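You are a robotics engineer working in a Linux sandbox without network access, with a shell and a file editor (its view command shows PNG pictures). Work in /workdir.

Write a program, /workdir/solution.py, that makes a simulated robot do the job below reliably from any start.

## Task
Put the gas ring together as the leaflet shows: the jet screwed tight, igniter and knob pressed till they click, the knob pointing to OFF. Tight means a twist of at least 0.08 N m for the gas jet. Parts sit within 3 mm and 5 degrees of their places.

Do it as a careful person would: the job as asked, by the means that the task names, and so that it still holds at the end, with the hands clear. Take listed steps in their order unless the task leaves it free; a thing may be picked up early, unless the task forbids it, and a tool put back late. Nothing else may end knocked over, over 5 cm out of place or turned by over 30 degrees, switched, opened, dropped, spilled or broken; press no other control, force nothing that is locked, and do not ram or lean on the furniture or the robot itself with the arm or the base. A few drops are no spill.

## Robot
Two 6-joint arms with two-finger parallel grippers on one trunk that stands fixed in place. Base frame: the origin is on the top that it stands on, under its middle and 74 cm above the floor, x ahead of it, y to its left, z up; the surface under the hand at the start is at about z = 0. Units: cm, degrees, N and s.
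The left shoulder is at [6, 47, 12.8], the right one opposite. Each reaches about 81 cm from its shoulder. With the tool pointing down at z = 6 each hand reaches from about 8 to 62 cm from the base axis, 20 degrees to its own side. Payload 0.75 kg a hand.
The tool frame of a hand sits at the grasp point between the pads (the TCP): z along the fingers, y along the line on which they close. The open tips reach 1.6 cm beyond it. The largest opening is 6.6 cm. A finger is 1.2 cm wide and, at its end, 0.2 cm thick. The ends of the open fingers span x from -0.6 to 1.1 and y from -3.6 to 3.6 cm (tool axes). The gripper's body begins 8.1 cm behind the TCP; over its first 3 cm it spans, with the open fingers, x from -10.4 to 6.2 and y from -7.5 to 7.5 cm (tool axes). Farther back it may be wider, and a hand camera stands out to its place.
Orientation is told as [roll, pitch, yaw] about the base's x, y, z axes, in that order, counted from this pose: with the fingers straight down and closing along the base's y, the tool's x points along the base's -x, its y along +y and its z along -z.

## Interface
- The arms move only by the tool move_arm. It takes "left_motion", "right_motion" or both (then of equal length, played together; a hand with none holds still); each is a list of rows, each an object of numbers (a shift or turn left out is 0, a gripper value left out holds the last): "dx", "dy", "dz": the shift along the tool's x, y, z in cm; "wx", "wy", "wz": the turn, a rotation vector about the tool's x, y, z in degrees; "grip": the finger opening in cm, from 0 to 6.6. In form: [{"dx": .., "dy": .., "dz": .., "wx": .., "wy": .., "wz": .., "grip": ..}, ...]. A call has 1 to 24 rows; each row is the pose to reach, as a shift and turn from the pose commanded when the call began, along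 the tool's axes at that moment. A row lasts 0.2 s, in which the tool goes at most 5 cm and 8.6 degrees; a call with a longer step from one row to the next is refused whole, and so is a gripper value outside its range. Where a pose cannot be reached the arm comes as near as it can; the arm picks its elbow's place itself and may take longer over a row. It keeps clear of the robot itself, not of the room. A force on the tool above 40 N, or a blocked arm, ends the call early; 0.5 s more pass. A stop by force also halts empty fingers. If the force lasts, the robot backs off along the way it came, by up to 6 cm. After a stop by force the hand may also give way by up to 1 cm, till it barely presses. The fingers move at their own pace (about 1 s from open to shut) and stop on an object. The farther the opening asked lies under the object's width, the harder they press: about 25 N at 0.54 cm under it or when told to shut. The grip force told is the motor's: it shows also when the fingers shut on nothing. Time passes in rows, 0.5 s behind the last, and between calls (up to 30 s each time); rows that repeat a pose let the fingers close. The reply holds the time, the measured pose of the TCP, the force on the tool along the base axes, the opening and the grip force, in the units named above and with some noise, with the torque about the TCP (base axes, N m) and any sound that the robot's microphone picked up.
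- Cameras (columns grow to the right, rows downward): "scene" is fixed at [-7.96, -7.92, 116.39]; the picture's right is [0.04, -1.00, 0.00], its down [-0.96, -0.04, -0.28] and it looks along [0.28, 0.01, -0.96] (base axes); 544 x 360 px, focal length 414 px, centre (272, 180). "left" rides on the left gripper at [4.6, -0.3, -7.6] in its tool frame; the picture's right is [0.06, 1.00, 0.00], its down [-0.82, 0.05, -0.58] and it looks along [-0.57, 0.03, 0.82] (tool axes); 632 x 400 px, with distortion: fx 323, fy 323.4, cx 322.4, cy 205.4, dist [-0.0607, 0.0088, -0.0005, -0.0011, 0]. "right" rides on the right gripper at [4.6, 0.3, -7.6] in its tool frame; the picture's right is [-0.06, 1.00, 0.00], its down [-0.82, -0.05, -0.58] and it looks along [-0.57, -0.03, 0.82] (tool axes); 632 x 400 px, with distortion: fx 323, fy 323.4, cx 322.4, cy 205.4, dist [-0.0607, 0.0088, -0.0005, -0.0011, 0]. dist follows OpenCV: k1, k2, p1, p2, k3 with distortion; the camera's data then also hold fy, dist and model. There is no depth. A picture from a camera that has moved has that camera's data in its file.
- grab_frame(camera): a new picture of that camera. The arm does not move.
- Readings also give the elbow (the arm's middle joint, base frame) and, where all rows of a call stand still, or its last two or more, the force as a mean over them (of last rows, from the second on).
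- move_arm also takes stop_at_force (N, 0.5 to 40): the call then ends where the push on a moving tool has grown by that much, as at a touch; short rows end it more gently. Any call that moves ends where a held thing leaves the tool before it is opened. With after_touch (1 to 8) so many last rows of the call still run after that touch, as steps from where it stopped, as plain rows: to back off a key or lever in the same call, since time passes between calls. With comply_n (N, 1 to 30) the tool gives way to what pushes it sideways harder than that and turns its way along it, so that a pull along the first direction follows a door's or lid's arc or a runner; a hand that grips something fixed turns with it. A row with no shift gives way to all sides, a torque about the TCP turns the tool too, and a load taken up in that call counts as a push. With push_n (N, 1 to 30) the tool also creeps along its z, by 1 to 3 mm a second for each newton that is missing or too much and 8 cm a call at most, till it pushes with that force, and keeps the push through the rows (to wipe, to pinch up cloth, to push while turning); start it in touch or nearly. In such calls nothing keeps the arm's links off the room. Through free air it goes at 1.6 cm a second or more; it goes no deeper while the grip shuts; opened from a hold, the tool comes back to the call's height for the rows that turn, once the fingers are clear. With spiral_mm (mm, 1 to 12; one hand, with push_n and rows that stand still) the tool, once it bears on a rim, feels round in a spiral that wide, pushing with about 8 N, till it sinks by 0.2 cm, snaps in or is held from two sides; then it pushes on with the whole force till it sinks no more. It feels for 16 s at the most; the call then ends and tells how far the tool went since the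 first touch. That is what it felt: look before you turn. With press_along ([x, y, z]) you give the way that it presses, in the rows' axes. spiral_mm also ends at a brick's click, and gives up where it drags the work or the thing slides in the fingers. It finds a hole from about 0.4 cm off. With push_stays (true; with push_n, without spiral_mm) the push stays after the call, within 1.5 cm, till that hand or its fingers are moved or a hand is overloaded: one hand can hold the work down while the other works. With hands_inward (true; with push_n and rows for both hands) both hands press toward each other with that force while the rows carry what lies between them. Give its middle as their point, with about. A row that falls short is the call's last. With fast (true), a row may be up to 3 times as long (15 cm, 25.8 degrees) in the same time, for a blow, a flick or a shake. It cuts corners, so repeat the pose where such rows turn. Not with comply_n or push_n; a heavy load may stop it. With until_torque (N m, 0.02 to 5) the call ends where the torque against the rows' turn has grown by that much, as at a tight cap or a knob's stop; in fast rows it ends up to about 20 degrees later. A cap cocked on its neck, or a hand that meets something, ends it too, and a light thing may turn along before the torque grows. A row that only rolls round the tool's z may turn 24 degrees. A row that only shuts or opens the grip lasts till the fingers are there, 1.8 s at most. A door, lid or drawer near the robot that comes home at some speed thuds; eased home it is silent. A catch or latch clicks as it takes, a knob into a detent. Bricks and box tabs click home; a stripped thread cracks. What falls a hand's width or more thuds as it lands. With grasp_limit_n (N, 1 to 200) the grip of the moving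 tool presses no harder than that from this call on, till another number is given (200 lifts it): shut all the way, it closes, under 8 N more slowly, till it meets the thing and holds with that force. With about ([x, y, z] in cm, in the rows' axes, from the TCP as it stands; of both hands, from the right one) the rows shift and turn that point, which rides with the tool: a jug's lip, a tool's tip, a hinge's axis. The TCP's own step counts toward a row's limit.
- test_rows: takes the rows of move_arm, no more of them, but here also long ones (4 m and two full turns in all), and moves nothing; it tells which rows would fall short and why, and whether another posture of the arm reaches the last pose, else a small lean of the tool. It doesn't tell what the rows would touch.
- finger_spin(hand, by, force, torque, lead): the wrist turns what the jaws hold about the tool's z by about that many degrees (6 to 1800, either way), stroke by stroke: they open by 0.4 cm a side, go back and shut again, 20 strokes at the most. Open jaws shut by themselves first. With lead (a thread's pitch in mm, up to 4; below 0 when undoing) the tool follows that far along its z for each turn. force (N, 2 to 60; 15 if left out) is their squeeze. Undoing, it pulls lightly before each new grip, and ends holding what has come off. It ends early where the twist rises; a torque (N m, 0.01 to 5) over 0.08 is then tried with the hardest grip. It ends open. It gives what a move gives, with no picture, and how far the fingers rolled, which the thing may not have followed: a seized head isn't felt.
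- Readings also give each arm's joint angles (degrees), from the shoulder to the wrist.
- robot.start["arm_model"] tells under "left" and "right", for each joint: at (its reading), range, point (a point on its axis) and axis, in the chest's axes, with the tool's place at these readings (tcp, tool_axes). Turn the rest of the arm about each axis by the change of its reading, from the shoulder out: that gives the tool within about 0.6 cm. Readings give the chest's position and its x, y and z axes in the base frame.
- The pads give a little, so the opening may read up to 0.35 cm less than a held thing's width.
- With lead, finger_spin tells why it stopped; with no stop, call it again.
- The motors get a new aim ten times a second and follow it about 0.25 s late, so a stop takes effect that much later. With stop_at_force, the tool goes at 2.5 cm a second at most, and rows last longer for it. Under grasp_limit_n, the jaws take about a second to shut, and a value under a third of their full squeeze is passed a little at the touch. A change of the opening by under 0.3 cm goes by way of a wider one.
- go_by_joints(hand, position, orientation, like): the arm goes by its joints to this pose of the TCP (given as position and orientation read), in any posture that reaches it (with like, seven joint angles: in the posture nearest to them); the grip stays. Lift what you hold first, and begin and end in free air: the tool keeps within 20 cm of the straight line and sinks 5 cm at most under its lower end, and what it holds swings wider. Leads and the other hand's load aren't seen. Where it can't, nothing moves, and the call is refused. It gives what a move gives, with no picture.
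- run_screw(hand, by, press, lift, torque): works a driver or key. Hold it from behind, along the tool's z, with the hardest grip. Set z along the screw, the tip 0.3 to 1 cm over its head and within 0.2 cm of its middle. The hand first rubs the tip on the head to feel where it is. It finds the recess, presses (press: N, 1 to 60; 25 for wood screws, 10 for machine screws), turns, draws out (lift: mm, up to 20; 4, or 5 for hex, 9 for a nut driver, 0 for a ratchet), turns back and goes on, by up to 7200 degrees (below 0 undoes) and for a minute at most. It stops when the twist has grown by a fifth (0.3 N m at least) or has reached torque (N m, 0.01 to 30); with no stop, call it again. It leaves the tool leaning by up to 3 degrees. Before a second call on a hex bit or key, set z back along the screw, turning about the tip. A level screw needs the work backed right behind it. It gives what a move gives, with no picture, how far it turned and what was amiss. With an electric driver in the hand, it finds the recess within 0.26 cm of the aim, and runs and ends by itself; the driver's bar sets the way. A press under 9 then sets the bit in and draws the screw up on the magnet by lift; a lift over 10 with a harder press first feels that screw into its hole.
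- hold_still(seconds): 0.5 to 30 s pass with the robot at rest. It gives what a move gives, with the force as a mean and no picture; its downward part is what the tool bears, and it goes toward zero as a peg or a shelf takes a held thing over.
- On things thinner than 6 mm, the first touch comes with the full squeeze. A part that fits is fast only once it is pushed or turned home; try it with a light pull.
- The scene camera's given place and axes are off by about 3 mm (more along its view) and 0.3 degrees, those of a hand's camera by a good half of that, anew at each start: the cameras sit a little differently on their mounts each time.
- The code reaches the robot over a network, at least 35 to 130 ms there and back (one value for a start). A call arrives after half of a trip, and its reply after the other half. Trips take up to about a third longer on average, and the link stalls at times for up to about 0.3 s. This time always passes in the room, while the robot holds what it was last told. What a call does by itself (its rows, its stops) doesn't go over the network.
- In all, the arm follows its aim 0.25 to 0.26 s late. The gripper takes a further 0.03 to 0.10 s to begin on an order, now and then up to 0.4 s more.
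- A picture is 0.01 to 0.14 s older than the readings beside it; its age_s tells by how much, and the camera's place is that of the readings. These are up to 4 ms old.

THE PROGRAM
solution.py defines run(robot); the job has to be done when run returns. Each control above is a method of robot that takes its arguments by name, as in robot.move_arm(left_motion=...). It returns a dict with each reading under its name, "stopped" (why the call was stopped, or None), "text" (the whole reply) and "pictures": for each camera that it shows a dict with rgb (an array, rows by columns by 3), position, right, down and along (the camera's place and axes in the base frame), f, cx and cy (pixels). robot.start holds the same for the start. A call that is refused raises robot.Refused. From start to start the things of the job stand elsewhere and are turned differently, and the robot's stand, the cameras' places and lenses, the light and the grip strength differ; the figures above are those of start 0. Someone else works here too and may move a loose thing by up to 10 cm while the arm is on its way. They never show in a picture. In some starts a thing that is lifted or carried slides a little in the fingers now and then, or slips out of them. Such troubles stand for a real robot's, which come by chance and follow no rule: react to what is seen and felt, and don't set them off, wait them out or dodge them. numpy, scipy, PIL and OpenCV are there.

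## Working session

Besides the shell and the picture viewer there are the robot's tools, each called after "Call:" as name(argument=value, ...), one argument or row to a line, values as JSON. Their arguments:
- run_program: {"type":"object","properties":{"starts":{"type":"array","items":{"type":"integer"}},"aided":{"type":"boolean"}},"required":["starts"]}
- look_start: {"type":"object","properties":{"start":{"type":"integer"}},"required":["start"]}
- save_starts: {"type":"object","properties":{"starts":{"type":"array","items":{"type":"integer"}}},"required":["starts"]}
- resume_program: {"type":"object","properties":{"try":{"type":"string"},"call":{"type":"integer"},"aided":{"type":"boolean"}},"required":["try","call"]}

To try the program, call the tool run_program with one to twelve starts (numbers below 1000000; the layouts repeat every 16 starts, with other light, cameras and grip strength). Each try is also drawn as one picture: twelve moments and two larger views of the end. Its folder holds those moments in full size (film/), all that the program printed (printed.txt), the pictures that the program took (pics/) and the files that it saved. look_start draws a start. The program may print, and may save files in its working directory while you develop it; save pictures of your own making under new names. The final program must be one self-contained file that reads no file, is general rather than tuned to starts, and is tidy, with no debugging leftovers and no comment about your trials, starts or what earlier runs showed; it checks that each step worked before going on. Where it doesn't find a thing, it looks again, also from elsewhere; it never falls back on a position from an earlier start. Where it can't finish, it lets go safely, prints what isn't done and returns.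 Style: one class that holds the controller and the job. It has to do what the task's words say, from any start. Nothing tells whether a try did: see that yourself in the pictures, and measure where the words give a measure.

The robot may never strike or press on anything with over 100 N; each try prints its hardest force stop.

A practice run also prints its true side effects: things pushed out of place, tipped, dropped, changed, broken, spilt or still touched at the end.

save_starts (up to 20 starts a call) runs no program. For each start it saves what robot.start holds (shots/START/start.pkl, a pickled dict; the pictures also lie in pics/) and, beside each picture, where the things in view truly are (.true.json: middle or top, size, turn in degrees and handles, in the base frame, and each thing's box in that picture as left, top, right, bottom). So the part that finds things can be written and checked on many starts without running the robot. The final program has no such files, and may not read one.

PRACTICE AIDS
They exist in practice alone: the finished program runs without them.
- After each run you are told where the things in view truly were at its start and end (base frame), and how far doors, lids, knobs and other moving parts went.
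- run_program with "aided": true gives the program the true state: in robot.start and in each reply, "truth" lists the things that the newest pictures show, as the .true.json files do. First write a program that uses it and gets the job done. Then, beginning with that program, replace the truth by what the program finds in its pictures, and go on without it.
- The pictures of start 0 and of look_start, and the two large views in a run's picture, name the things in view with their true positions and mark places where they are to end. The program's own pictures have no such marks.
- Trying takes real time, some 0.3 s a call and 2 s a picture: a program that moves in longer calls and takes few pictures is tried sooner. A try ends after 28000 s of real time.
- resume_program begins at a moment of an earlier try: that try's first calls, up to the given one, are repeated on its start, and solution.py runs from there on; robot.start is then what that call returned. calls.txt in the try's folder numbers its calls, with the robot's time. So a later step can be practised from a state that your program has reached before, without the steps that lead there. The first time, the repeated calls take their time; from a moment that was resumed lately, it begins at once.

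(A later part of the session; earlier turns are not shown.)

```bash
cd /workdir; cat src/e_ctrl.py; cat src/z_run.py
```

```text
class Trouble(Exception):
    """A step did not work out."""


class GasRingFitter:
    """Drives both arms and puts the gas ring together."""

    def __init__(self, robot):
        self.robot = robot
        self.reply = robot.start
        self.offsets = {hand: np.zeros(6) for hand in HANDS}
        self.mount = dict(CAMERA_MOUNT)
        self.command = {hand: self.read_pose(hand) for hand in HANDS}
        self.command_known = dict.fromkeys(HANDS, False)
        self.pushed = {hand: np.zeros(6) for hand in HANDS}
        self.masks = {}
        self.lenses = {}
        self.heard = ""
        self.busy = None
        self.chance = np.random.default_rng(0)
        self.base = None
        self.base_lost = False
        self.wall = shoulder("left")[1] + 11
        self.boards = []
        self.places = {}
        self.load = dict.fromkeys(HANDS)
        self.fitted = []
        self.handled = set()
        self.clicked = set()
        self.missed = []
        self.searches = 0
        self.trouble = ""

    # ------------------------------------------------------------ readings

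    def read_pose(self, hand):
        return pose(self.reply[hand + "_position"], tool_axes(self.reply[hand + "_orientation"]))

    def motor_angles(self, hand, read=None):
        q = joints_for(hand, self.read_pose(hand) if read is None else read)
        return np.delete(self.reply[hand + "_joint angles"], 2) if q is None else q

    def joints(self, hand):
        """The true joint angles: the motors' readings and their calibrated offsets."""
        return self.motor_angles(hand) + self.offsets[hand]

    def tool(self, hand):
        return forward(hand, self.joints(hand))

    def width(self, hand):
        return float(self.reply[hand + "_width"])

    def force(self, hand):
        return np.array(self.reply[hand + "_contact_force"], float)

    def note(self, reply):
        self.reply = reply
        self.heard += " ".join(line for line in reply["text"].lower().splitlines() if "heard" in line)
        for hand, load in self.load.items():
            if load and ("left the tool" in reply["text"] or self.width(hand) < 0.45 * load.hold.width):
                point = apply(self.tool(hand) @ load.in_tool, PARTS[load.name].middle)
                self.load[hand], self.places[load.name] = None, self.rested(load.name, point)
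                self.lose_command(hand)
                raise Trouble("the %s slipped out of the fingers" % load.name)
        return reply

    # ------------------------------------------------------------ moving

    def play(self, hand, commands, grip=None, **options):
        """Sends commanded poses as rows. True if the arm went through all of them."""
        start, rows = self.command[hand], []
        for T in commands:
            local = inverse(start) @ T
            rows.append(dict(zip(("dx", "dy", "dz", "wx", "wy", "wz"), map(float, np.r_[local[:3, 3], rotation_vector(local)]))))
            if grip is not None:
                rows[-1]["grip"] = float(grip)
        reply = self.note(self.robot.move_arm(**{hand + "_motion": rows}, **options))
        through = not reply["stopped"] and "out of reach" not in reply["text"]
        if through and not {"push_n", "comply_n"} & set(options):
            self.command[hand] = commands[-1]
        else:
            self.lose_command(hand)
        return through

    def lose_command(self, hand):
        self.command[hand] = self.read_pose(hand)
        self.command_known[hand] = False
        self.pushed[hand] = np.zeros(6)

    def relax(self, hand):
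        """Sets the command to where it just bears the arm, so that the hand stays where it is and presses on nothing."""
        q = self.motor_angles(hand)
        T = forward(hand, q - friction_band(hand, q)[0])
        self.pushed[hand] = np.zeros(6)
        if self.command_known[hand] and np.linalg.norm(difference(T, self.command[hand]) / (4, 4, 4, 7, 7, 7)) < 1 and self.play(hand, [T]):
            return
        angles = Rotation.from_matrix(T[:3, :3] @ TOOL_DOWN).as_euler("xyz", degrees=True)
        self.note(self.robot.go_by_joints(hand=hand, position=T[:3, 3].tolist(), orientation=angles.tolist(),
                                          like=list(self.reply[hand + "_joint angles"])))
        self.command[hand], self.command_known[hand] = T, True

    def lead_for(self, hand, q, way):
        """How far each joint trails its command while it moves that way."""
        sag, half = friction_band(hand, q)
        return sag - 0.85 * way * half

    def follow(self, hand, path, grip=None, step=3.5, **options):
        """Runs through true joint angles, with the commands led so that sag and friction cancel."""
        here = self.motor_angles(hand)
        commanded = joints_for(hand, self.command[hand])
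        trail = np.zeros(6) if commanded is None else here - commanded
        aims, previous, way = [], here, self.pushed[hand].copy()
        sag = friction_band(hand, here)[0]
        for q in path:
            q = q - self.offsets[hand]
            reach = difference(forward(hand, q), forward(hand, previous))
            count = int(np.ceil(max(np.linalg.norm(reach[:3]) / step, np.abs(q - previous).max() / 7.5,
                                    np.linalg.norm(reach[3:]) / 7.5, 1e-6)))
            moves = np.abs(q - previous) > 0.03
            again = moves & (np.sign(q - previous) == way)
            way = np.where(moves, np.sign(q - previous), way)
            for between in np.linspace(previous, q, count + 1)[1:]:
                now = friction_band(hand, between)[0]
                trail, sag = trail + now - sag, now
                lead = self.lead_for(hand, between, way)
                loaded = again & (way * (trail - lead) < 0) & (np.abs(q - here).max() < 2)
                trail = np.where(moves & ~loaded, lead, trail)
                aims.append(forward(hand, between - trail))
            previous = q
        commands = [self.command[hand]]
        for aim in aims:
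            gap = difference(aim, commands[-1])
            count = int(np.ceil(max(np.linalg.norm(gap[:3]) / 4.8, np.linalg.norm(gap[3:]) / 8.3, 1e-6)))
            commands += [nudged(commands[-1], gap * (i + 1) / count) for i in range(count)]
        for first in range(1, len(commands), 24):
            if not self.play(hand, commands[first:first + 24], grip, **options):
                return False
        self.pushed[hand] = way
        return True

    def line(self, hand, goal, start=None, spacing=1.0):
        """Joint angles along the straight line to a tool pose, or None where the arm cannot follow it."""
        start = self.tool(hand) if start is None else start
        gap = difference(goal, start)
        count = int(np.ceil(max(np.linalg.norm(gap[:3]) / spacing, np.linalg.norm(gap[3:]) / 5, 1e-6)))
        path = [joints_for(hand, nudged(start, gap * (i + 1) / count)) for i in range(count)]
        return None if any(q is None for q in path) else path

    def glide(self, hand, goal, spacing=1.0, **options):
        path = self.line(hand, goal, spacing=spacing)
        if path is None:
            raise Trouble("the %s arm does not reach" % hand)
        return self.follow(hand, path, **options)

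    def creep(self, hand, step):
        """A small step of some joints. A joint that turns back may fall short, but does not overshoot."""
        q, commanded = self.motor_angles(hand), joints_for(hand, self.command[hand])
        if commanded is None:
            raise Trouble("the %s arm is at the end of its reach" % hand)
        way = np.sign(step) * (np.abs(step) > 0.02)
        sag, half = friction_band(hand, q)
        onward, afresh = commanded + step * np.abs(way), q + step - sag + 0.65 * way * half
        self.pushed[hand] = np.where(way == 0, self.pushed[hand], way)
        aim = np.where(way * (afresh - onward) > 0, afresh, onward)
        count = int(np.ceil(max(np.abs(aim - commanded).max() / 1.5, 1)))
        return self.play(hand, [forward(hand, between) for between in np.linspace(commanded, aim, count + 1)[1:]])

    def steer(self, hand, goal, point, within=0.03, slack=0.15, tries=8):
        """Brings a point of the tool to where it lies with the tool at goal, within slack in height.
        The wrist has least friction, so it makes the sideways corrections; the shoulder alone sets the height."""
        for _ in range(tries):
            q = self.joints(hand)
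            miss = difference(goal @ pose(point), forward(hand, q) @ pose(point))
            if np.linalg.norm(miss[:2]) < within and abs(miss[2]) < slack and abs(miss[5]) < 0.4:
                return True
            joints, axes = ([1, 3, 4, 5], [0, 1, 2, 5]) if abs(miss[2]) > 0.7 * slack else ([3, 4, 5], [0, 1, 5])
            step = np.zeros(6)
            step[joints] = np.linalg.lstsq(jacobian(hand, q, point)[np.ix_(axes, joints)], miss[axes], rcond=1e-2)[0]
            if not self.creep(hand, step):
                raise Trouble("the %s hand met something" % hand)
        return np.linalg.norm(apply(goal, point)[:2] - apply(self.tool(hand), point)[:2]) < 3 * within

    def sink(self, hand, depth):
        """Lowers the hand a little by the shoulder alone, so that it cannot stray sideways."""
        step = np.zeros(6)
        step[1] = -depth / jacobian(hand, self.joints(hand))[2, 1]
        return self.creep(hand, step)

    def push(self, hand, depth, step=0.3, **options):
        """Moves the command straight down (up, if depth is below zero)."""
        count = int(np.ceil(abs(depth) / step))
        return self.play(hand, [shifted(self.command[hand], -depth * (i + 1) / count * EZ) for i in range(count)], **options)

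    def roll(self, hand, degrees, step, **options):
        """Turns the last joint alone; above zero, it turns a screw in."""
        count = int(np.ceil(max(abs(degrees) / step, 1)))
        return self.play(hand, [self.command[hand] @ turned(EZ, degrees * (i + 1) / count) for i in range(count)], **options)

    def set_grip(self, hand, opening, **options):
        self.play(hand, [self.command[hand]], opening, **options)
        return self.width(hand)

    # ------------------------------------------------------------ looking

    def grab(self, camera):
        return make_view(self.robot.grab_frame(camera=camera)["pictures"][camera])

    def look(self, hand):
        """A picture of that hand's camera, at its calibrated place, with the fingers masked."""
        view = self.grab(hand)
        view.hand, view.width, view.postures = hand, self.width(hand), {each: self.joints(each) for each in HANDS}
        view.angles = self.motor_angles(hand, view.T @ inverse(CAMERA_MOUNT[hand]))
        return self.place_view(view)

    def place_view(self, view):
        view.tool = forward(view.hand, view.angles + self.offsets[view.hand])
        view.T = view.tool @ self.mount[view.hand]
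        key = (view.hand, round(view.width, 1))
        if key not in self.masks:
            height, width = view.free.shape
            rays = camera_rays(view, np.mgrid[0:height:2, 0:width:2][::-1].reshape(2, -1).T + 0.5)
            mount = self.mount[view.hand]
            clear = cast(finger_solids(key[1], True), mount[:3, 3], rays @ mount[:3, :3].T)[1] < 0
            clear = cv2.resize(clear.reshape((height + 1) // 2, -1).astype(np.float32), (width, height), interpolation=cv2.INTER_NEAREST)
            self.masks[key] = cv2.erode(clear, np.ones((3, 3), np.uint8))
        view.free, view.slopes = self.masks[key], {}
        view.grey = np.array(tones(4 * view.rgb[view.free < 0.5].mean(0)))
        if view.width > WIDE - 0.2:
            inner = cv2.erode(view.free, np.ones((31, 31), np.uint8), borderValue=0)
            self.lenses[view.hand] = Record(lens=view.lens, dist=view.dist, free=inner)
        return view

    # ------------------------------------------------------------ calibration

    def calibrate_mount(self, hand, views):
        """Where the camera sits on the hand, from the edges of the fingers."""
        sights = [(Record(**{**vars(view), "free": np.ones_like(view.free)}), finger_solids(view.width),
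                   lambda x: inverse(nudged(CAMERA_MOUNT[hand], x)), ()) for view in views]
        step, _, _ = fit_edges(sights, np.zeros(6), lambda x: x / [0.12, 0.12, 0.12, 0.17, 0.17, 0.17], (20, 12, 6, 3, 2), 5)
        self.mount[hand] = nudged(CAMERA_MOUNT[hand], step)
        self.masks = {}

    def see_base(self, view):
        """The base's pose in the camera, with its covariance, or None."""
        seen = max((search_shift(view, BASE, turned(EZ, roll) @ inverse(view.T) @ self.base, 60, 4, (), 10) for roll in (-6, -3, 0, 3, 6)),
                   key=lambda found: found[0])[1]
        step, covariance, (match,) = fit_edges([(view, BASE, lambda x: pose(x[:3], rotation(x[3:])) @ seen, ())],
                                               np.zeros(6), lambda x: x / (1, 1, 1, 3, 3, 3), (12, 8, 5, 3, 2, 2))
        if match.share < 0.6 or match.count < 60:
            return None
        return Record(hand=view.hand, angles=view.angles, seen=pose(step[:3], rotation(step[3:])) @ seen, covariance=covariance)

    def solve_offsets(self, sightings):
        """The joint offsets of both arms and the base's place that explain all sightings of the base best."""
        slack = np.diag(np.square([0.04, 0.04, 0.04, 0.12, 0.12, 0.12]))
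        scales = [np.linalg.inv(np.linalg.cholesky(s.covariance + slack)) for s in sightings]
        start = np.r_[np.zeros(12), self.base[:2, 3], heading(self.base[:2, 0])]
        spread = np.r_[np.tile([1.0, 0.5, 1.0, 2.5, 2.0, 3.5], 2), 1.0, 1.0, 1.0]

        def misses(x):
            out = [(x - start) / spread]
            for s, scale in zip(sightings, scales):
                camera = forward(s.hand, s.angles + (x[:6] if s.hand == "left" else x[6:12])) @ self.mount[s.hand]
                off = inverse(camera) @ on_table(x[12:]) @ inverse(s.seen)
                out.append(scale @ np.r_[off[:3, 3], rotation_vector(off)])
            return np.concatenate(out)

        x = least_squares(misses, start, loss="soft_l1", f_scale=2.0).x
        self.offsets, self.base = {"left": x[:6], "right": x[6:12]}, on_table(x[12:])


def run(robot):
    GasRingFitter(robot).run()
```

```bash
cd /workdir; cat src/f_plan.py src/g_see.py
```

```text
    # ------------------------------------------------------------ planning

    def furniture(self):
        """What stands on the table for good: the robot's own posts, the base, and the leaflet behind it."""
        posts = [(MAST + PEDESTALS, np.eye(4))]
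        return posts if self.base is None else posts + [(LEAFLET, self.base @ LEAFLET_ON_BASE), (BASE, self.base)]

    def parts(self, without=None):
        return [(PARTS[name].solids, T) for name, T in self.places.items() if name != without]

    def surfaces(self, without=None):
        """What a part can lie on."""
        boards = [(BOARD + HOLDER if T[1, 3] > self.base[1, 3] else BOARD, T) for T in self.boards]
        return [(TABLE, np.eye(4))] + ([] if self.base is None else [(BASE, self.base)]) + boards + self.parts(without)

    def ground(self, name, point):
        return relief(self.surfaces(name), point, 1.45 * PARTS[name].radius + 2)

    def rested(self, name, point):
        """The pose of the part if it stands under point."""
        return resting(name, np.eye(3), point, self.ground(name, point))

    def obstacles(self, without=None):
        return self.surfaces(without) + [(WALL, pose((0, self.wall, 0)))] + self.furniture()[:2]

    def carried(self, hand, width=None):
        """Spheres for the fingers and for what they hold."""
        spheres, load = finger_spheres(self.width(hand) if width is None else width), self.load[hand]
        return np.vstack([spheres, moved(load.in_tool, PARTS[load.name].spheres)]) if load else spheres

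    def gap(self, hand, postures, carried, obstacles, mind_other_arm=False):
        spheres = np.vstack([arm_spheres(hand, q, carried) for q in postures])
        least = clearance(spheres, obstacles)
        if mind_other_arm:
            other = OTHER[hand]
            theirs = arm_spheres(other, self.joints(other), finger_spheres(self.width(other))[::6])
            least = min(least, (cdist(spheres[:, :3], theirs[:, :3]) - spheres[:, 3:] - theirs[:, 3]).min() - 1.5)
        return least

    def route(self, hand, goal, width=None):
        """Joint angles to pass on the way to the posture goal, or None. Where it can, the way leads above all loose parts."""
        start, carried, obstacles = self.joints(hand), self.carried(hand, width), self.obstacles()
        ends = [self.gap(hand, [q], carried, obstacles, True) for q in (start, goal)]

        def lowest(q):
            spheres = arm_spheres(hand, q, carried)
            return (spheres[:, 2] - spheres[:, 3]).min()

        def free(a, b, floor, margin):
            count = int(np.abs((b - a) * (1.1, 1.1, 0.8, 0.4, 0.4, 0.2)).max() / 1.2) + 2
            wanted = min([margin] + [end - 0.15 for end, q in zip(ends, (start, goal)) if q is a or q is b])
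            postures = np.linspace(a, b, count)
            return (all(lowest(q) > floor for q in postures[::3])
                    and all(self.gap(hand, postures[first::4], carried, obstacles, True) > wanted for first in (2, 0, 1, 3) if first < count))

        def raised(q, height, inward=0.0):
            T = forward(hand, q)
            outward = unit((T[:3, 3] - shoulder(hand)) * (1, 1, 0))
            for lean in range(0, 41, 5):
                turn = (lean if q[2] < 90 else -lean) * np.cross(outward, EZ)
                lifted = joints_for(hand, nudged(T, np.r_[height * EZ - inward * outward, turn]))
                if joint_strain(lifted) < max(2, joint_strain(q)):
                    return lifted
            return q

        def options():
            yield []
            lifts = [max(CRUISE - lowest(q), 0) for q in (start, goal)]
            for more in ((0, 0), (3, 3), (7, 3), (3, 7), (7, 7), (12, 12)):
                first, last = (raised(q, lift + extra) for q, lift, extra in zip((start, goal), lifts, more))
                yield [first, last]
                yield [first, raised((first + last) / 2, 2, 8), last]
                yield [first, raised((first + last) / 2, 0, -7), last]
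            chance = np.random.default_rng(1)
            for _ in range(80):
                first, last = (raised(q, chance.uniform(1, 12), chance.uniform(-2, 6)) for q in (start, goal))
                between = [first + (last - first) * share + chance.normal(0, (6, 0, 0, 0, 8, 25))
                           for share in np.sort(chance.uniform(0.1, 0.9, chance.integers(1, 3)))]
                yield [first, *(raised(q, chance.uniform(0, 10), chance.uniform(-6, 18)) for q in between), last]

        for floor, margin in ((CRUISE - 1.2, 1.2), (CRUISE - 1.2, 0.6), (-np.inf, 1.2), (-np.inf, 0.4)):
            for via in options():
                stops = [start, *via, goal]
                floors = [-np.inf, *[floor] * (len(via) - 1), -np.inf] if via else [floor]
                if all(joint_strain(q) < np.inf for q in via) and all(free(*leg, margin) for leg in zip(stops, stops[1:], floors)):
                    return stops[1:]
        return None

    def travel(self, hand, goal, grip=None):
        """Takes the tool through free air to the pose goal."""
        q, self.busy = joints_for(hand, goal), hand
        self.park(OTHER[hand])
        if not self.command_known[hand]:
            self.relax(hand)
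        path = None if q is None else self.route(hand, q, grip)
        if path is None:
            raise Trouble("no free way for the %s arm" % hand)
        if not self.follow(hand, path, grip):
            raise Trouble("the %s arm was stopped on its way" % hand)

    def park(self, hand, place=PARKED):
        """Takes the arm aside. True if it had to move."""
        goal = pose(np.multiply(place, (1, SIDE[hand], 1)), TOOL_DOWN)
        if np.linalg.norm(self.tool(hand)[:3, 3] - goal[:3, 3]) < 3:
            return False
        if not self.command_known[hand]:
            self.relax(hand)
        path = self.route(hand, joints_for(hand, goal))
        return path is not None and self.follow(hand, path)

    def stroke_cost(self, hand, T, rise, width, obstacles):
        """What it costs to come down by rise to the tool pose T with that opening; infinite where that cannot be done."""
        postures = [joints_for(hand, shifted(T, share * rise)) for share in (0, 0.3, 1)]
        strain = max(joint_strain(q) for q in postures)
        if strain == np.inf:
            return strain
        body = min(self.gap(hand, postures, np.zeros((0, 4)), obstacles), *(own_room(hand, q - self.offsets[hand], width) for q in postures))
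        if body < 0.25:
            return np.inf
        fingers = clearance(np.vstack([moved(shifted(T, share * rise), finger_spheres(width)) for share in (0, 0.15, 0.3, 0.6)]), obstacles)
        return strain + 1.2 * ramp(0.8 - fingers, 0, 0.8) ** 2 + 2 * ramp(1.2 - body, 0, 1) ** 2 if fingers > -0.1 else np.inf

    @staticmethod
    def way_up(T):
        """The steepest way along which open fingers at T slide off what lies between them."""
        return unit(EZ - T[2, 1] * T[:3, 1])

    def plan_move(self, name, start, goals, holds=None, limit=14.0, first=False):
        """The best (or the first) hand, grasp and goal to take a part from the pose start to one of the poses goals, or None."""
        part, obstacles, options = PARTS[name], self.obstacles(name), []
        upright_goal = tilt_of(goals[0]) < 5
        for number, grip in enumerate(holds or part.holds):
            tools = start @ grip.tools
            for index in np.flatnonzero((tools[:, 2, 2] < -0.45) & (np.abs(tools[:, 2, 1]) < 0.45)):
                T, (yaw, tilt) = tools[index], grip.angles[index]
                for hand in HANDS:
                    cost = grip.cost + (max(np.degrees(np.arccos(min(-T[2, 2], 1))), abs(tilt) * upright_goal) / 25) ** 2 + 8 * T[2, 1] ** 2
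                    cost += sum(1.5 for other, way in self.missed if other == hand and abs(way @ T[:3, 1]) > 0.85)
                    if cost < limit and np.linalg.norm(T[:3, 3] - shoulder(hand)) < 80:
                        options.append(Record(cost=cost, strain=joint_strain(joints_for(hand, T)), hand=hand, hold=grip, tilt=tilt,
                                              tool=grip.tools[index], kind=(hand, number, tilt, 0 if part.round else yaw)))
        best, endings = None, {}
        for option in sorted(options, key=lambda option: option.cost + option.strain):
            if option.cost + option.strain >= limit or first and best:
                break
            if endings.get(option.kind, True):
                T = start @ option.tool
                option.cost += self.stroke_cost(option.hand, T, HOVER * self.way_up(T), option.hold.opening, obstacles)
                if option.cost < limit and option.kind not in endings:
                    endings[option.kind] = self.plan_ending(option.hand, name, option.tool, option.hold, goals)
                ending = endings.get(option.kind)
                if ending and option.cost + ending.cost < limit:
                    best, limit = option, option.cost + ending.cost
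                    best.cost, best.goal = limit, ending.goal
        return best

    def plan_ending(self, hand, name, tool, grip, goals):
        """The best goal and turn to set down a part that is held with the tool at that pose in its frame, or None."""
        part, obstacles, best = PARTS[name], self.obstacles(name), None
        options = [(goal, goal @ turned(EZ, turn)) for goal in goals for turn in part.turns]
        options = [(joint_strain(joints_for(hand, T @ tool)), goal, T) for goal, T in options
                   if (T @ tool)[2, 2] < -0.3 and abs((T @ tool)[2, 1]) < 0.3]
        for strain, goal, T in sorted(options, key=lambda option: option[0]):
            if strain >= (best.cost if best else np.inf):
                break
            cost = self.stroke_cost(hand, T @ tool, (part.entry + 2.5) * EZ, min(grip.width + 1.0, WIDE), obstacles)
            if cost < (best.cost if best else np.inf):
                best = Record(cost=cost, goal=goal, pose=T)
        return best

    def spare_places(self, name):
        """Level, free spots for a part on the base's deck and on the table, the nearest to the knob's spindle first."""
        part, others = PARTS[name], self.parts(name) + self.furniture()[:2]
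        points = [apply(self.base, (-12.2, y, 0)) for y in (4.7, -4.7) if part.radius < 3.5]
        points += sorted(self.table_cells()[::3], key=lambda point: np.linalg.norm(point - apply(self.base, (SPINDLE_X, 0, 0))))
        ring = part.skin[:, :2] * (1 + 0.5 / part.radius) @ np.eye(2, 3)
        for point in points:
            heights = relief(self.surfaces(name), point, 1.45 * part.radius + 1)(point + ring)
            T = pose((point[0], point[1], heights.max()), self.base[:3, :3])
            if np.ptp(heights) < 0.6 * (heights.min() > 5) + 0.1 and clearance(moved(T, part.spheres), others) > 1.4:
                yield shifted(T, -np.ptp(heights) * EZ)

    def plan_detour(self, name, start, seat):
        """A move to a spare place from which the part can go on. A part that cannot be set upright at once is set down
        askew, so that it tips upright, or else on its side, turned another way."""
        part, spots = PARTS[name], list(itertools.islice(self.spare_places(name), 40))
        spots = [spot for n, spot in enumerate(spots) if all(np.linalg.norm(spot[:3, 3] - other[:3, 3]) > 5 for other in spots[:n:2])]
        holds = part.holds + DETOUR_HOLDS.get(name, [])
        for tilt in DETOURS.get(name, (0,)) if tilt_of(start) > 45 else (0,):
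            best, turns = None, [turned(EZ, turn) @ turned(EY, tilt) for turn in (range(0, 360, 30) if tilt or not part.round else (0,))]
            for spot in spots[:8]:
                goals = [spot @ shifted(T, -apply(T, part.skin)[:, 2].min() * EZ - apply(T, part.middle) * (1, 1, 0)) for T in turns]
                if tilt > 45 or not part.round:
                    goals = [goal for goal in goals if self.plan_move(name, goal, [seat], limit=7.5 if tilt else 4.5, first=True)]
                elif not self.plan_move(name, spot, [seat], limit=4.5, first=True):
                    continue
                best = goals and self.plan_move(name, start, goals, holds, best.cost - 0.5 if best else 9.0) or best
                if best and best.cost < 4:
                    break
            if best:
                return best
        return None

    # ------------------------------------------------------------ measuring

    def hiders(self, view, without=None):
        """What may stand between this camera and the thing named without."""
        back = inverse(view.T)
        things = [(PARTS[name].solids, back @ T) for name, T in self.places.items() if name != without]
        things += [] if without is None else [(BASE, back @ self.base)]
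        things = [(solids, T) for solids, T in things if T[2, 3] > 0 and np.hypot(*T[:2, 3]) < 1.5 * T[2, 3] + 15]
        load = self.load.get(view.hand)
        if load and load.name != without:
            things.append((PARTS[load.name].solids, inverse(self.mount[view.hand]) @ load.in_tool))
        return things

    def refine(self, name, T, views, spread, reaches=(8, 5, 3, 2, 2), axes=np.eye(3), pivot=None):
        """Fits a part's pose to pictures. spread: how far it may be off along and about axes.
        The pose holds for the last picture; the others may be out by the calibration's error."""
        part = PARTS[name]
        middle = pose(part.middle if pivot is None else pivot)
        start, back = T @ middle, inverse(middle)

        def place(x):
            return nudged(start, np.r_[axes @ x[:3], axes @ x[3:6]]) @ back

        def in_view(number):
            camera, slack = inverse(views[number].T), slice(6 + 3 * number, 9 + 3 * number)
            return lambda x: camera @ shifted(place(x), x[slack] if number < len(views) - 1 else 0)

        spread = np.r_[spread, np.full(3 * len(views) - 3, 0.15)]
        guess = np.concatenate([np.zeros(6), *(difference(self.slid_to_fit(name, T, view, 0.45)[1], T)[:3] for view in views[:-1])])
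        sights = [(view, part.solids, in_view(n), self.hiders(view, name)) for n, view in enumerate(views)]
        x, covariance, matches = fit_edges(sights, guess, lambda x: x / spread, reaches, 4.0 if part.radius > 5 else 2.5)
        return Record(T=place(x), step=x[:6], error=np.sqrt(np.diag(covariance))[:6], matches=matches, share=matches[-1].share,
                      quality=float(np.mean([match.quality for match in matches])))

    def slid_to_fit(self, name, T, view, distance):
        """The pose, up to that far from T at the same height, where the part's outline fits the picture best."""
        part, seen = PARTS[name], inverse(view.T) @ T
        radius = distance * view.lens[0, 0] / np.linalg.norm(seen[:3, 3])
        score, found = search_shift(view, part.solids, seen, radius, max(2.0, radius / 20), self.hiders(view, name), 4.0 + part.radius / 2)
        middle = apply(T, part.middle)
        pixel = to_pixels(view, apply(found, [part.middle]))
        return score, shifted(T, on_level(view, pixel, middle[2])[0] - middle)

    def measure_load(self, hand, view):
        """Where the held part sits between the fingers. It can slide in them, and pitch about the line between their tips."""
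        load, best = self.load[hand], Record(merit=0.0)
        tips, down = np.array([load.hold.pad[0], 0, 1.3]), unit(-view.tool[2, :3] * (1, 0, 1))
        axis, middle = load.in_tool[:3, 2], PARTS[load.name].middle
        level = wrap(heading(-down[[2, 0]]) - heading(axis[[2, 0]]))
        changes = [(0, 0, 0), *[(level, 0, 0)] * (3 < abs(level) < 25), (0, 0.35, 0), (0, 0.7, 0), (-8, 0, 0), (8, 0, 0),
                   *((0, drop, aside) for drop in (0, 0.5) for aside in (-0.45, 0.45)), (-16, 0, 0), (16, 0, 0), (0, -0.4, 0)]
        for number, (pitch, drop, aside) in enumerate(changes):
            start = pose(tips + drop * down + aside * np.cross(EY, down)) @ turned(EY, pitch) @ pose(-tips) @ load.in_tool
            fit = self.refine(load.name, view.tool @ start, [view], (0.2, 0.08, 0.15, 1.2, 2.5, 2), (10, 7, 5, 3, 2, 2),
                              view.tool[:3, :3], apply(inverse(start), tips))
            slide = np.linalg.norm(apply(inverse(view.tool) @ fit.T, middle) - apply(load.in_tool, middle))
            fit.merit = fit.quality - 0.15 * slide - (0.1 if abs(pitch) > 3 and pitch != level else 0.03 if number else 0)
            best = max(best, fit, key=lambda fit: fit.merit)
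            if best.merit > 0.48:
                break
        if best.merit < 0.2:
            raise Trouble("the %s does not show between the fingers" % load.name)
        load.in_tool = inverse(view.tool) @ best.T
        return best

    def measure_base(self, view):
        """The base's pose as this picture shows it, or None. The base's known place follows, with the parts on it."""
        camera, hiders = inverse(view.T), self.hiders(view)
        for radius in (0, 30, 70):
            start = self.base
            if radius:
                found = search_shift(view, BASE, camera @ start, radius, radius / 15, hiders, 10)[1]
                middle = apply(start, (0, 0, DECK))
                start = shifted(start, on_level(view, to_pixels(view, apply(found, [(0, 0, DECK)])), DECK)[0] - middle)
            x, _, (match,) = fit_edges([(view, BASE, lambda x: camera @ nudged(start, x), hiders)], np.zeros(6),
                                       lambda x: x / (0.3, 0.3, 0.15, 0.3, 0.3, 0.6 + radius / 20), (10, 6, 4, 2, 2))
            if match.share > (0.55 if radius else 0.5) and match.count > (30 if radius else 12):
                seen = nudged(start, x)
                self.move_base(on_table((*apply(seen, (0, 0, DECK))[:2], heading(seen[:2, 0]))))
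                self.base_lost = False
                return seen
        self.base_lost = True
        return None

    def move_base(self, T):
        for name, place in self.places.items():
            if self.over_base(place):
                self.places[name] = T @ inverse(self.base) @ place
        self.base = T

    def over_base(self, T):
        x, y, z = apply(inverse(self.base), T[:3, 3])
        return z > 3.5 and cv2.pointPolygonTest(np.array(BASE_OUTLINE, np.float32), (float(x), float(y)), False) > 0

    def inspect(self, name, views):
        """Measures how a part lies on the base, against the base in the same picture."""
        on_base = inverse(self.base) @ self.places[name]
        seen = self.measure_base(views[-1])
        if seen is None:
            raise Trouble("the base does not show")
        fits = [self.refine(name, T, views, (0.25, 0.25, 0.25, 3, 3, 5))
                for T in (seen @ on_base, self.slid_to_fit(name, seen @ on_base, views[-1], 0.7)[1])]
        fit = max(fits, key=lambda fit: fit.quality)
        if fit.quality < (0.33 if name == COVER else 0.4):
            raise Trouble("the %s does not show where it was put" % name)
        self.places[name] = self.base @ inverse(seen) @ fit.T
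        return True
```

```bash
cd /workdir; cat src/g_survey.py
```

```text
    # ------------------------------------------------------------ finding the base

    def scene_view(self):
        """A picture of the fixed camera, with the arms masked."""
        view = self.grab("scene")
        for hand in HANDS:
            blank(view, view.free, arm_spheres(hand, self.joints(hand), finger_spheres(self.width(hand))))
        return view

    @staticmethod
    def base_in_scene(view):
        """The base's pose as the fixed camera shows it, or None: a white deck on a coloured table, then its edges."""
        light, yellow, red = tones(cv2.GaussianBlur(view.rgb, (0, 0), 1.0))
        table = project(view, [(x, y, 0) for x in range(5, 55, 2) for y in range(-55, 56, 2)])
        table = table[sample(view.free, table) > 0.99]
        brightest = np.argsort(sample(light, table))[-len(table) // 16:]
        white = [np.median(sample(tone, table[brightest])) for tone in (light, yellow, red)]
        whiteness = ramp(light - white[0], -0.9, -0.4) * ramp(np.hypot(yellow - white[1], red - white[2]), 0.2, 0.08)
        whiteness = ((whiteness - 0.5) * view.free).astype(np.float32)
        deck = [(x, y, DECK) for x in np.arange(-14.5, 10, 2) for y in np.arange(-10.5, 11, 3)]
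        shell = np.array(upright(BASE_OUTLINE, 0, DECK))
        guesses = []
        for x, y, yaw in itertools.product(range(20, 54, 2), range(-24, 25, 2), range(-30, 31, 10)):
            T = on_table((x, y, yaw))
            hull = cv2.convexHull(project(view, apply(T, shell)).astype(np.float32))[:, 0]
            around = hull.mean(0) + 1.22 * (np.linspace(hull, np.roll(hull, 1, 0), 6) - hull.mean(0))
            guesses.append((sample(whiteness, project(view, apply(T, deck))).mean()
                            - 0.7 * sample(whiteness, around).mean(), T))
        camera, tried = inverse(view.T), []
        for _, T in sorted(guesses, key=lambda guess: -guess[0])[:600]:
            if any(np.linalg.norm(difference(T, other) / (3, 3, 1, 1, 1, 12)) < 1 for other in tried):
                continue
            tried.append(T)
            x, _, (match,) = fit_edges([(view, BASE, lambda x: camera @ T @ on_table(x), ())], np.zeros(3),
                                       lambda x: x / (3, 3, 8), (8, 6, 4, 3, 2), 2.5)
            if match.share > 0.62 and match.count > 70:
                return T @ on_table(x)
        return None

    def find_base(self):
        """Takes the arms aside and finds the base; if they hide it there, they move and it is looked for again."""
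        for aside in (PARKED, (30, 44, 34), (46, 46, 16)):
            for hand in HANDS:
                self.park(hand, aside)
            T = self.base_in_scene(self.scene_view())
            if T is not None:
                if self.base is None or np.linalg.norm(difference(T, self.base) / (1.2, 1.2, 1, 1, 1, 4)) > 1:
                    self.move_base(T)
                self.base_lost = False
                return
        raise Trouble("the base was not found")

    def viewpoint(self, hand, target, distance, yaw, tilt, row=-0.15):
        """The tool's pose from which the camera shows target that far away, above the fingers."""
        camera = pose(axes=rotation(yaw * EZ) @ rotation(tilt * EY) @ TOOL_DOWN) @ self.mount[hand]
        return shifted(camera @ inverse(self.mount[hand]), target - apply(camera, distance * unit((0, row, 1))))

    def easy(self, hand, T, obstacles, strain=1.6):
        q = joints_for(hand, T)
        return joint_strain(q) < strain and min(self.gap(hand, [q], self.carried(hand, WIDE), obstacles), own_room(hand, q, WIDE)) > 1.3

    def calibrate(self):
        """Finds each camera's place on its hand and the offsets of the joints, from pictures of the base."""
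        both = []
        for hand in HANDS:
            views, sightings = [], []
            for yaw, tilt, distance in ((0, 10, 26), (-50, 0, 22), (-100, 15, 24), (45, 20, 22), (-25, -10, 27), (-75, 25, 28), (20, 0, 30)):
                poses = (self.viewpoint(hand, apply(self.base, (-5, aside * SIDE[hand], DECK)), distance, yaw * SIDE[hand], tilt)
                         for aside in range(0, 14, 2))
                T = next((T for T in poses if self.easy(hand, T, self.obstacles())), None)
                if T is None:
                    continue
                self.travel(hand, T, 3.5 if len(views) == 1 else WIDE)
                views.append(self.look(hand))
                if len(views) >= 4:
                    self.calibrate_mount(hand, views)
                    sightings = [found for found in (self.see_base(self.place_view(view)) for view in views) if found]
                if len(sightings) >= 4:
                    break
            if len(sightings) < 3:
                raise Trouble("the %s camera does not make out the base" % hand)
            both += sightings
            self.park(hand)
        self.solve_offsets(both)

    # ------------------------------------------------------------ looking for parts

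    def sweep(self, cells, wanted, reach=44):
        """Yields pictures that show the cells (points), the most wanted ones first, until next to none is left unseen."""
        wanted = np.array(wanted, float)
        total = wanted.sum()
        while wanted.sum() > 0.004 * total:
            options, obstacles, now = [], self.obstacles(), {hand: self.joints(hand) for hand in HANDS}
            for target in cells[self.chance.choice(len(cells), 500, p=wanted / wanted.sum())]:
                hand = HANDS[int(target[1] < self.chance.normal(0, 8))]
                T = self.viewpoint(hand, target, self.chance.uniform(0.65, 0.85) * reach, self.chance.uniform(-180, 180),
                                   self.chance.uniform(-40, 5), self.chance.uniform(-0.4, -0.1))
                q = joints_for(hand, T)
                if joint_strain(q) < 1.6 and T[0, 3] > 8 and abs(T[1, 3]) < 55:
                    options.append(Record(hand=hand, T=T, shown=self.shown(hand, T, cells, reach),
                                          effort=100 + np.abs(q - now[hand]).max() + 30 * (hand != self.busy)))

            def worth(option):
                return wanted @ option.shown / option.effort

            options = list(itertools.islice((o for o in sorted(options, key=worth, reverse=True) if self.easy(o.hand, o.T, obstacles)), 8))
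            for option in options:
                option.shown &= self.unhidden(apply(option.T, self.mount[option.hand][:3, 3]), cells)
            best = max(options, key=worth, default=None)
            if best is None or wanted @ best.shown < 0.002 * total:
                return
            wanted[best.shown] = 0
            self.travel(best.hand, best.T, WIDE)
            yield self.look(best.hand)

    def shown(self, hand, T, cells, reach):
        """Which cells the camera has well in its picture with the tool at T."""
        lens = Record(**{**vars(self.lenses[hand]), "T": T @ self.mount[hand]})
        ray = cells - lens.T[:3, 3]
        distance = np.linalg.norm(ray, axis=1)
        return (sample(lens.free, project(lens, cells)) > 0.99) & (distance < reach) & (ray[:, 2] < -0.6 * distance)

    def unhidden(self, eye, cells):
        return first_hit(self.furniture(), eye, unit(cells - eye)) > np.linalg.norm(cells - eye, axis=1) - 0.5

    def table_mask(self, view, things):
        """Where the picture shows neither these things nor the robot."""
        height, width = view.free.shape
        rays = camera_rays(view, np.mgrid[0:height:4, 0:width:4][::-1].reshape(2, -1).T + 1.5) @ view.T[:3, :3].T
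        clear = np.isinf(first_hit(things, view.T[:3, 3], rays)).reshape(-(-height // 4), -1).astype(np.float32)
        mask = view.free * cv2.resize(cv2.erode(clear, np.ones((3, 3), np.uint8)), (width, height), interpolation=cv2.INTER_NEAREST)
        for hand in HANDS:
            spheres = arm_spheres(hand, view.postures[hand], finger_spheres(WIDE)[::3])
            blank(view, mask, spheres[:9] if hand == view.hand else spheres)
        return mask

    def in_reach(self, point):
        across = point[1] - self.base[1, 3]
        return 2 < point[0] < 62 and -62 < across and point[1] < self.wall and min(np.linalg.norm(point - shoulder(hand)) for hand in HANDS) < 62

    def table_cells(self):
        """Points all over the free table that the arms can reach."""
        cells = np.array([(x, y, 0.8) for x in np.arange(4, 62, 2.5) for y in np.arange(-65, 66, 2.5)])
        keep = np.array([self.in_reach(cell) for cell in cells])
        for solids, T in self.furniture():
            keep &= np.min([distance_to(solid, apply(inverse(T), cells)) for solid in solids], 0) > 0.5
        return cells[keep]

    def recognise(self, name, views, point, turn, distance=2.0):
        """Tries the ways in which the part can rest near point. Returns the fit that the pictures bear out best."""
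        view, fits, ground = views[-1], [], self.ground(name, point)
        for tilt in RESTS[name]:
            turns = range(0, 360, 20) if tilt % 180 or name == KNOB else (turn,)
            found = [self.slid_to_fit(name, T, view, distance) for each in turns
                     for T in rests_about(name, rotation(each * EZ) @ rotation(tilt * EY), point, ground)]
            found = sorted(found, key=lambda guess: -guess[0])[:7 if name == BODY else 4]
            spread = (0.5, 0.5, 0.25, *[8 if tilt % 180 else 4] * 2, 12)
            found = [self.refine(name, T, [view], spread, (7, 5, 3, 2)) for score, T in found if score > 0.15]
            for fit in sorted(found, key=lambda fit: -fit.quality)[:2]:
                for each in marked_turns(name, fit.T, view) if name in MARKS else (0,):
                    fits.append(self.refine(name, fit.T @ turned(EZ, each), views, spread, (5, 4, 3, 2, 2)))
                    fits[-1].quality *= 0.9 if tilt else 1.0
        return max(fits, key=lambda fit: fit.quality, default=Record(quality=0.0))

    def pick_out(self, name, views, refuted=()):
        """The part's likeliest pose in these pictures, apart from the things already known and from refuted points.
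        A part that has been carried is looked for on the base as well."""
        spots = [spot for view in views for spot in spot_part(name, view, self.table_mask(view, self.furniture() + self.parts(name)))]
        if name in self.handled:
            things = self.furniture()[:2] + [thing for thing in self.parts(name) if thing[0] is not PARTS[BOWL].solids]
            spots += [spot for view in views for spot in spot_part(name, view, self.table_mask(view, things), DECK - 0.6)
                      if self.over_base(pose(spot.point))]
        spots = [spot for spot in spots if self.in_reach(spot.point) and all(np.linalg.norm((spot.point - point)[:2]) > 1.5 for point in refuted)]
        best = Record(T=None, belief=0.0)
        for spot in sorted(spots, key=lambda spot: -spot.score)[:6]:
            if spot.score > max(best.belief, 0.4):
                fit = self.recognise(name, [spot.view], spot.point, spot.turn)
                if fit.quality * spot.score > best.belief:
                    best = Record(T=fit.T, belief=fit.quality * spot.score)
        return best

    def survey(self):
        """Looks over the whole table for the boards, the wall and the parts, the most striking ones first."""
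        cells = self.table_cells()
        views = list(self.sweep(cells, np.ones(len(cells))))
        for view in views:
            view.table = self.table_mask(view, self.furniture())
        self.boards = spot_boards(blueness(views, BOARD_TOP))
        self.wall = wood_ends(blueness(views, 0))
        for name in (SUPPORT, BOWL, CROWN, COVER, BODY, KNOB, JET, IGNITER):
            found = self.pick_out(name, views)
            if found.belief > 0.25:
                self.places[name] = found.T

    def close_views(self, name, point):
        """Two pictures of what lies at point, from near by and from different sides."""
        obstacles, things, options = self.obstacles(), self.furniture() + self.parts(name), []
        for hand, yaw, tilt, farther in itertools.product(HANDS, range(-180, 180, 30), range(-45, 31, 15), (0, 4, 9)):
            T = self.viewpoint(hand, point, 13 + 1.2 * PARTS[name].radius + farther, yaw, tilt)
            q, eye = joints_for(hand, T), apply(T, self.mount[hand][:3, 3])
            way = unit(eye - point)
            if joint_strain(q) < 2.5 and way[2] > 0.55:
                options.append(Record(hand=hand, T=T, q=q, eye=eye, way=way,
                                      cost=joint_strain(q) + 0.25 * farther + 6 * (way[2] - 0.85) ** 2))
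        around = point + np.array([(0, 0, 0), *(0.9 * PARTS[name].radius * rotation(a * EZ)[0] for a in range(0, 360, 60))])
        views, taken = [], []
        for _ in range(2):
            def cost(option):
                return (option.cost + np.abs(option.q - self.joints(option.hand)).max() / 120 + (0.4 + 2 * len(taken)) * (option.hand != self.busy))

            def suits(option):
                hidden = first_hit(things, option.eye, unit(around - option.eye)) < np.linalg.norm(around - option.eye, axis=1) - 1.0
                return hidden.sum() < 2 and self.easy(option.hand, option.T, obstacles, 2.5)

            fresh = [option for option in options if all(angle_between(option.way, other.way) > 30 for other in taken)]
            best = next((option for option in sorted(fresh, key=cost) if suits(option)), None)
            if best:
                self.travel(best.hand, best.T, WIDE)
                views.append(self.look(best.hand))
                taken.append(best)
        return views

    def search(self, name, around, refuted):
        """Looks over the table for the part, beginning around that point. Returns its likeliest pose, or None."""
        cells, best = self.table_cells(), Record(T=None, belief=0.12)
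        if name in self.handled:
            cells = np.vstack([cells, apply(self.base, [(x, y, DECK + 0.8) for x in range(-14, 10, 3) for y in range(-10, 11, 3)])])
        near = np.zeros(len(cells)) if around is None else np.linalg.norm((cells - around)[:, :2], axis=1) < 13
        for wanted in (near, np.ones(len(cells))):
            for view in self.sweep(cells, wanted, 34 if wanted is near else 38) if wanted.any() else ():
                best = max(best, self.pick_out(name, [view], refuted), key=lambda found: found.belief)
                if best.belief > 0.36:
                    break
            if best.belief > 0.25:
                break
        return best.T

    def examine(self, name, guess, views):
        """The part's pose near guess, as close pictures show it, or None."""
        part = PARTS[name]
        fit = self.refine(name, self.slid_to_fit(name, guess, views[-1], 1.2)[1], views, (0.5, 0.5, 0.3, 5, 5, 10))
        if not self.over_base(guess) or fit.quality < 0.6:
            fresh = self.recognise(name, views, apply(guess, part.middle), heading(guess[:2, 0]))
            fit = max(fit, fresh, key=lambda fit: fit.quality)
        return fit.T if fit.quality > 0.45 else None

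    def locate(self, name):
        """Finds the part and measures its pose from near by."""
        guess, refuted = self.places.get(name), []
        around = None if guess is None else apply(guess, PARTS[name].middle)
        for _ in range(7):
            if guess is None and self.searches < 6:
                self.searches += 1
                guess = self.search(name, around, refuted)
            if guess is None:
                refuted = []
                continue
            point = apply(guess, PARTS[name].middle)
            self.places[name] = guess
            views = self.close_views(name, point)
            off = self.offset(name)
            if views and max(off.aside, off.above) < 1 and self.attempt(self.inspect, name, views) and self.in_place(name):
                return
            T = self.examine(name, guess, views) if views else None
            if T is not None:
                self.places[name] = T
                if self.over_base(T):
                    self.inspect(name, views)
                return
            refuted.append(point)
            found = self.pick_out(name, views, refuted)
            guess = found.T if found.belief > 0.25 else None
        raise Trouble("the %s was not found" % name)
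```

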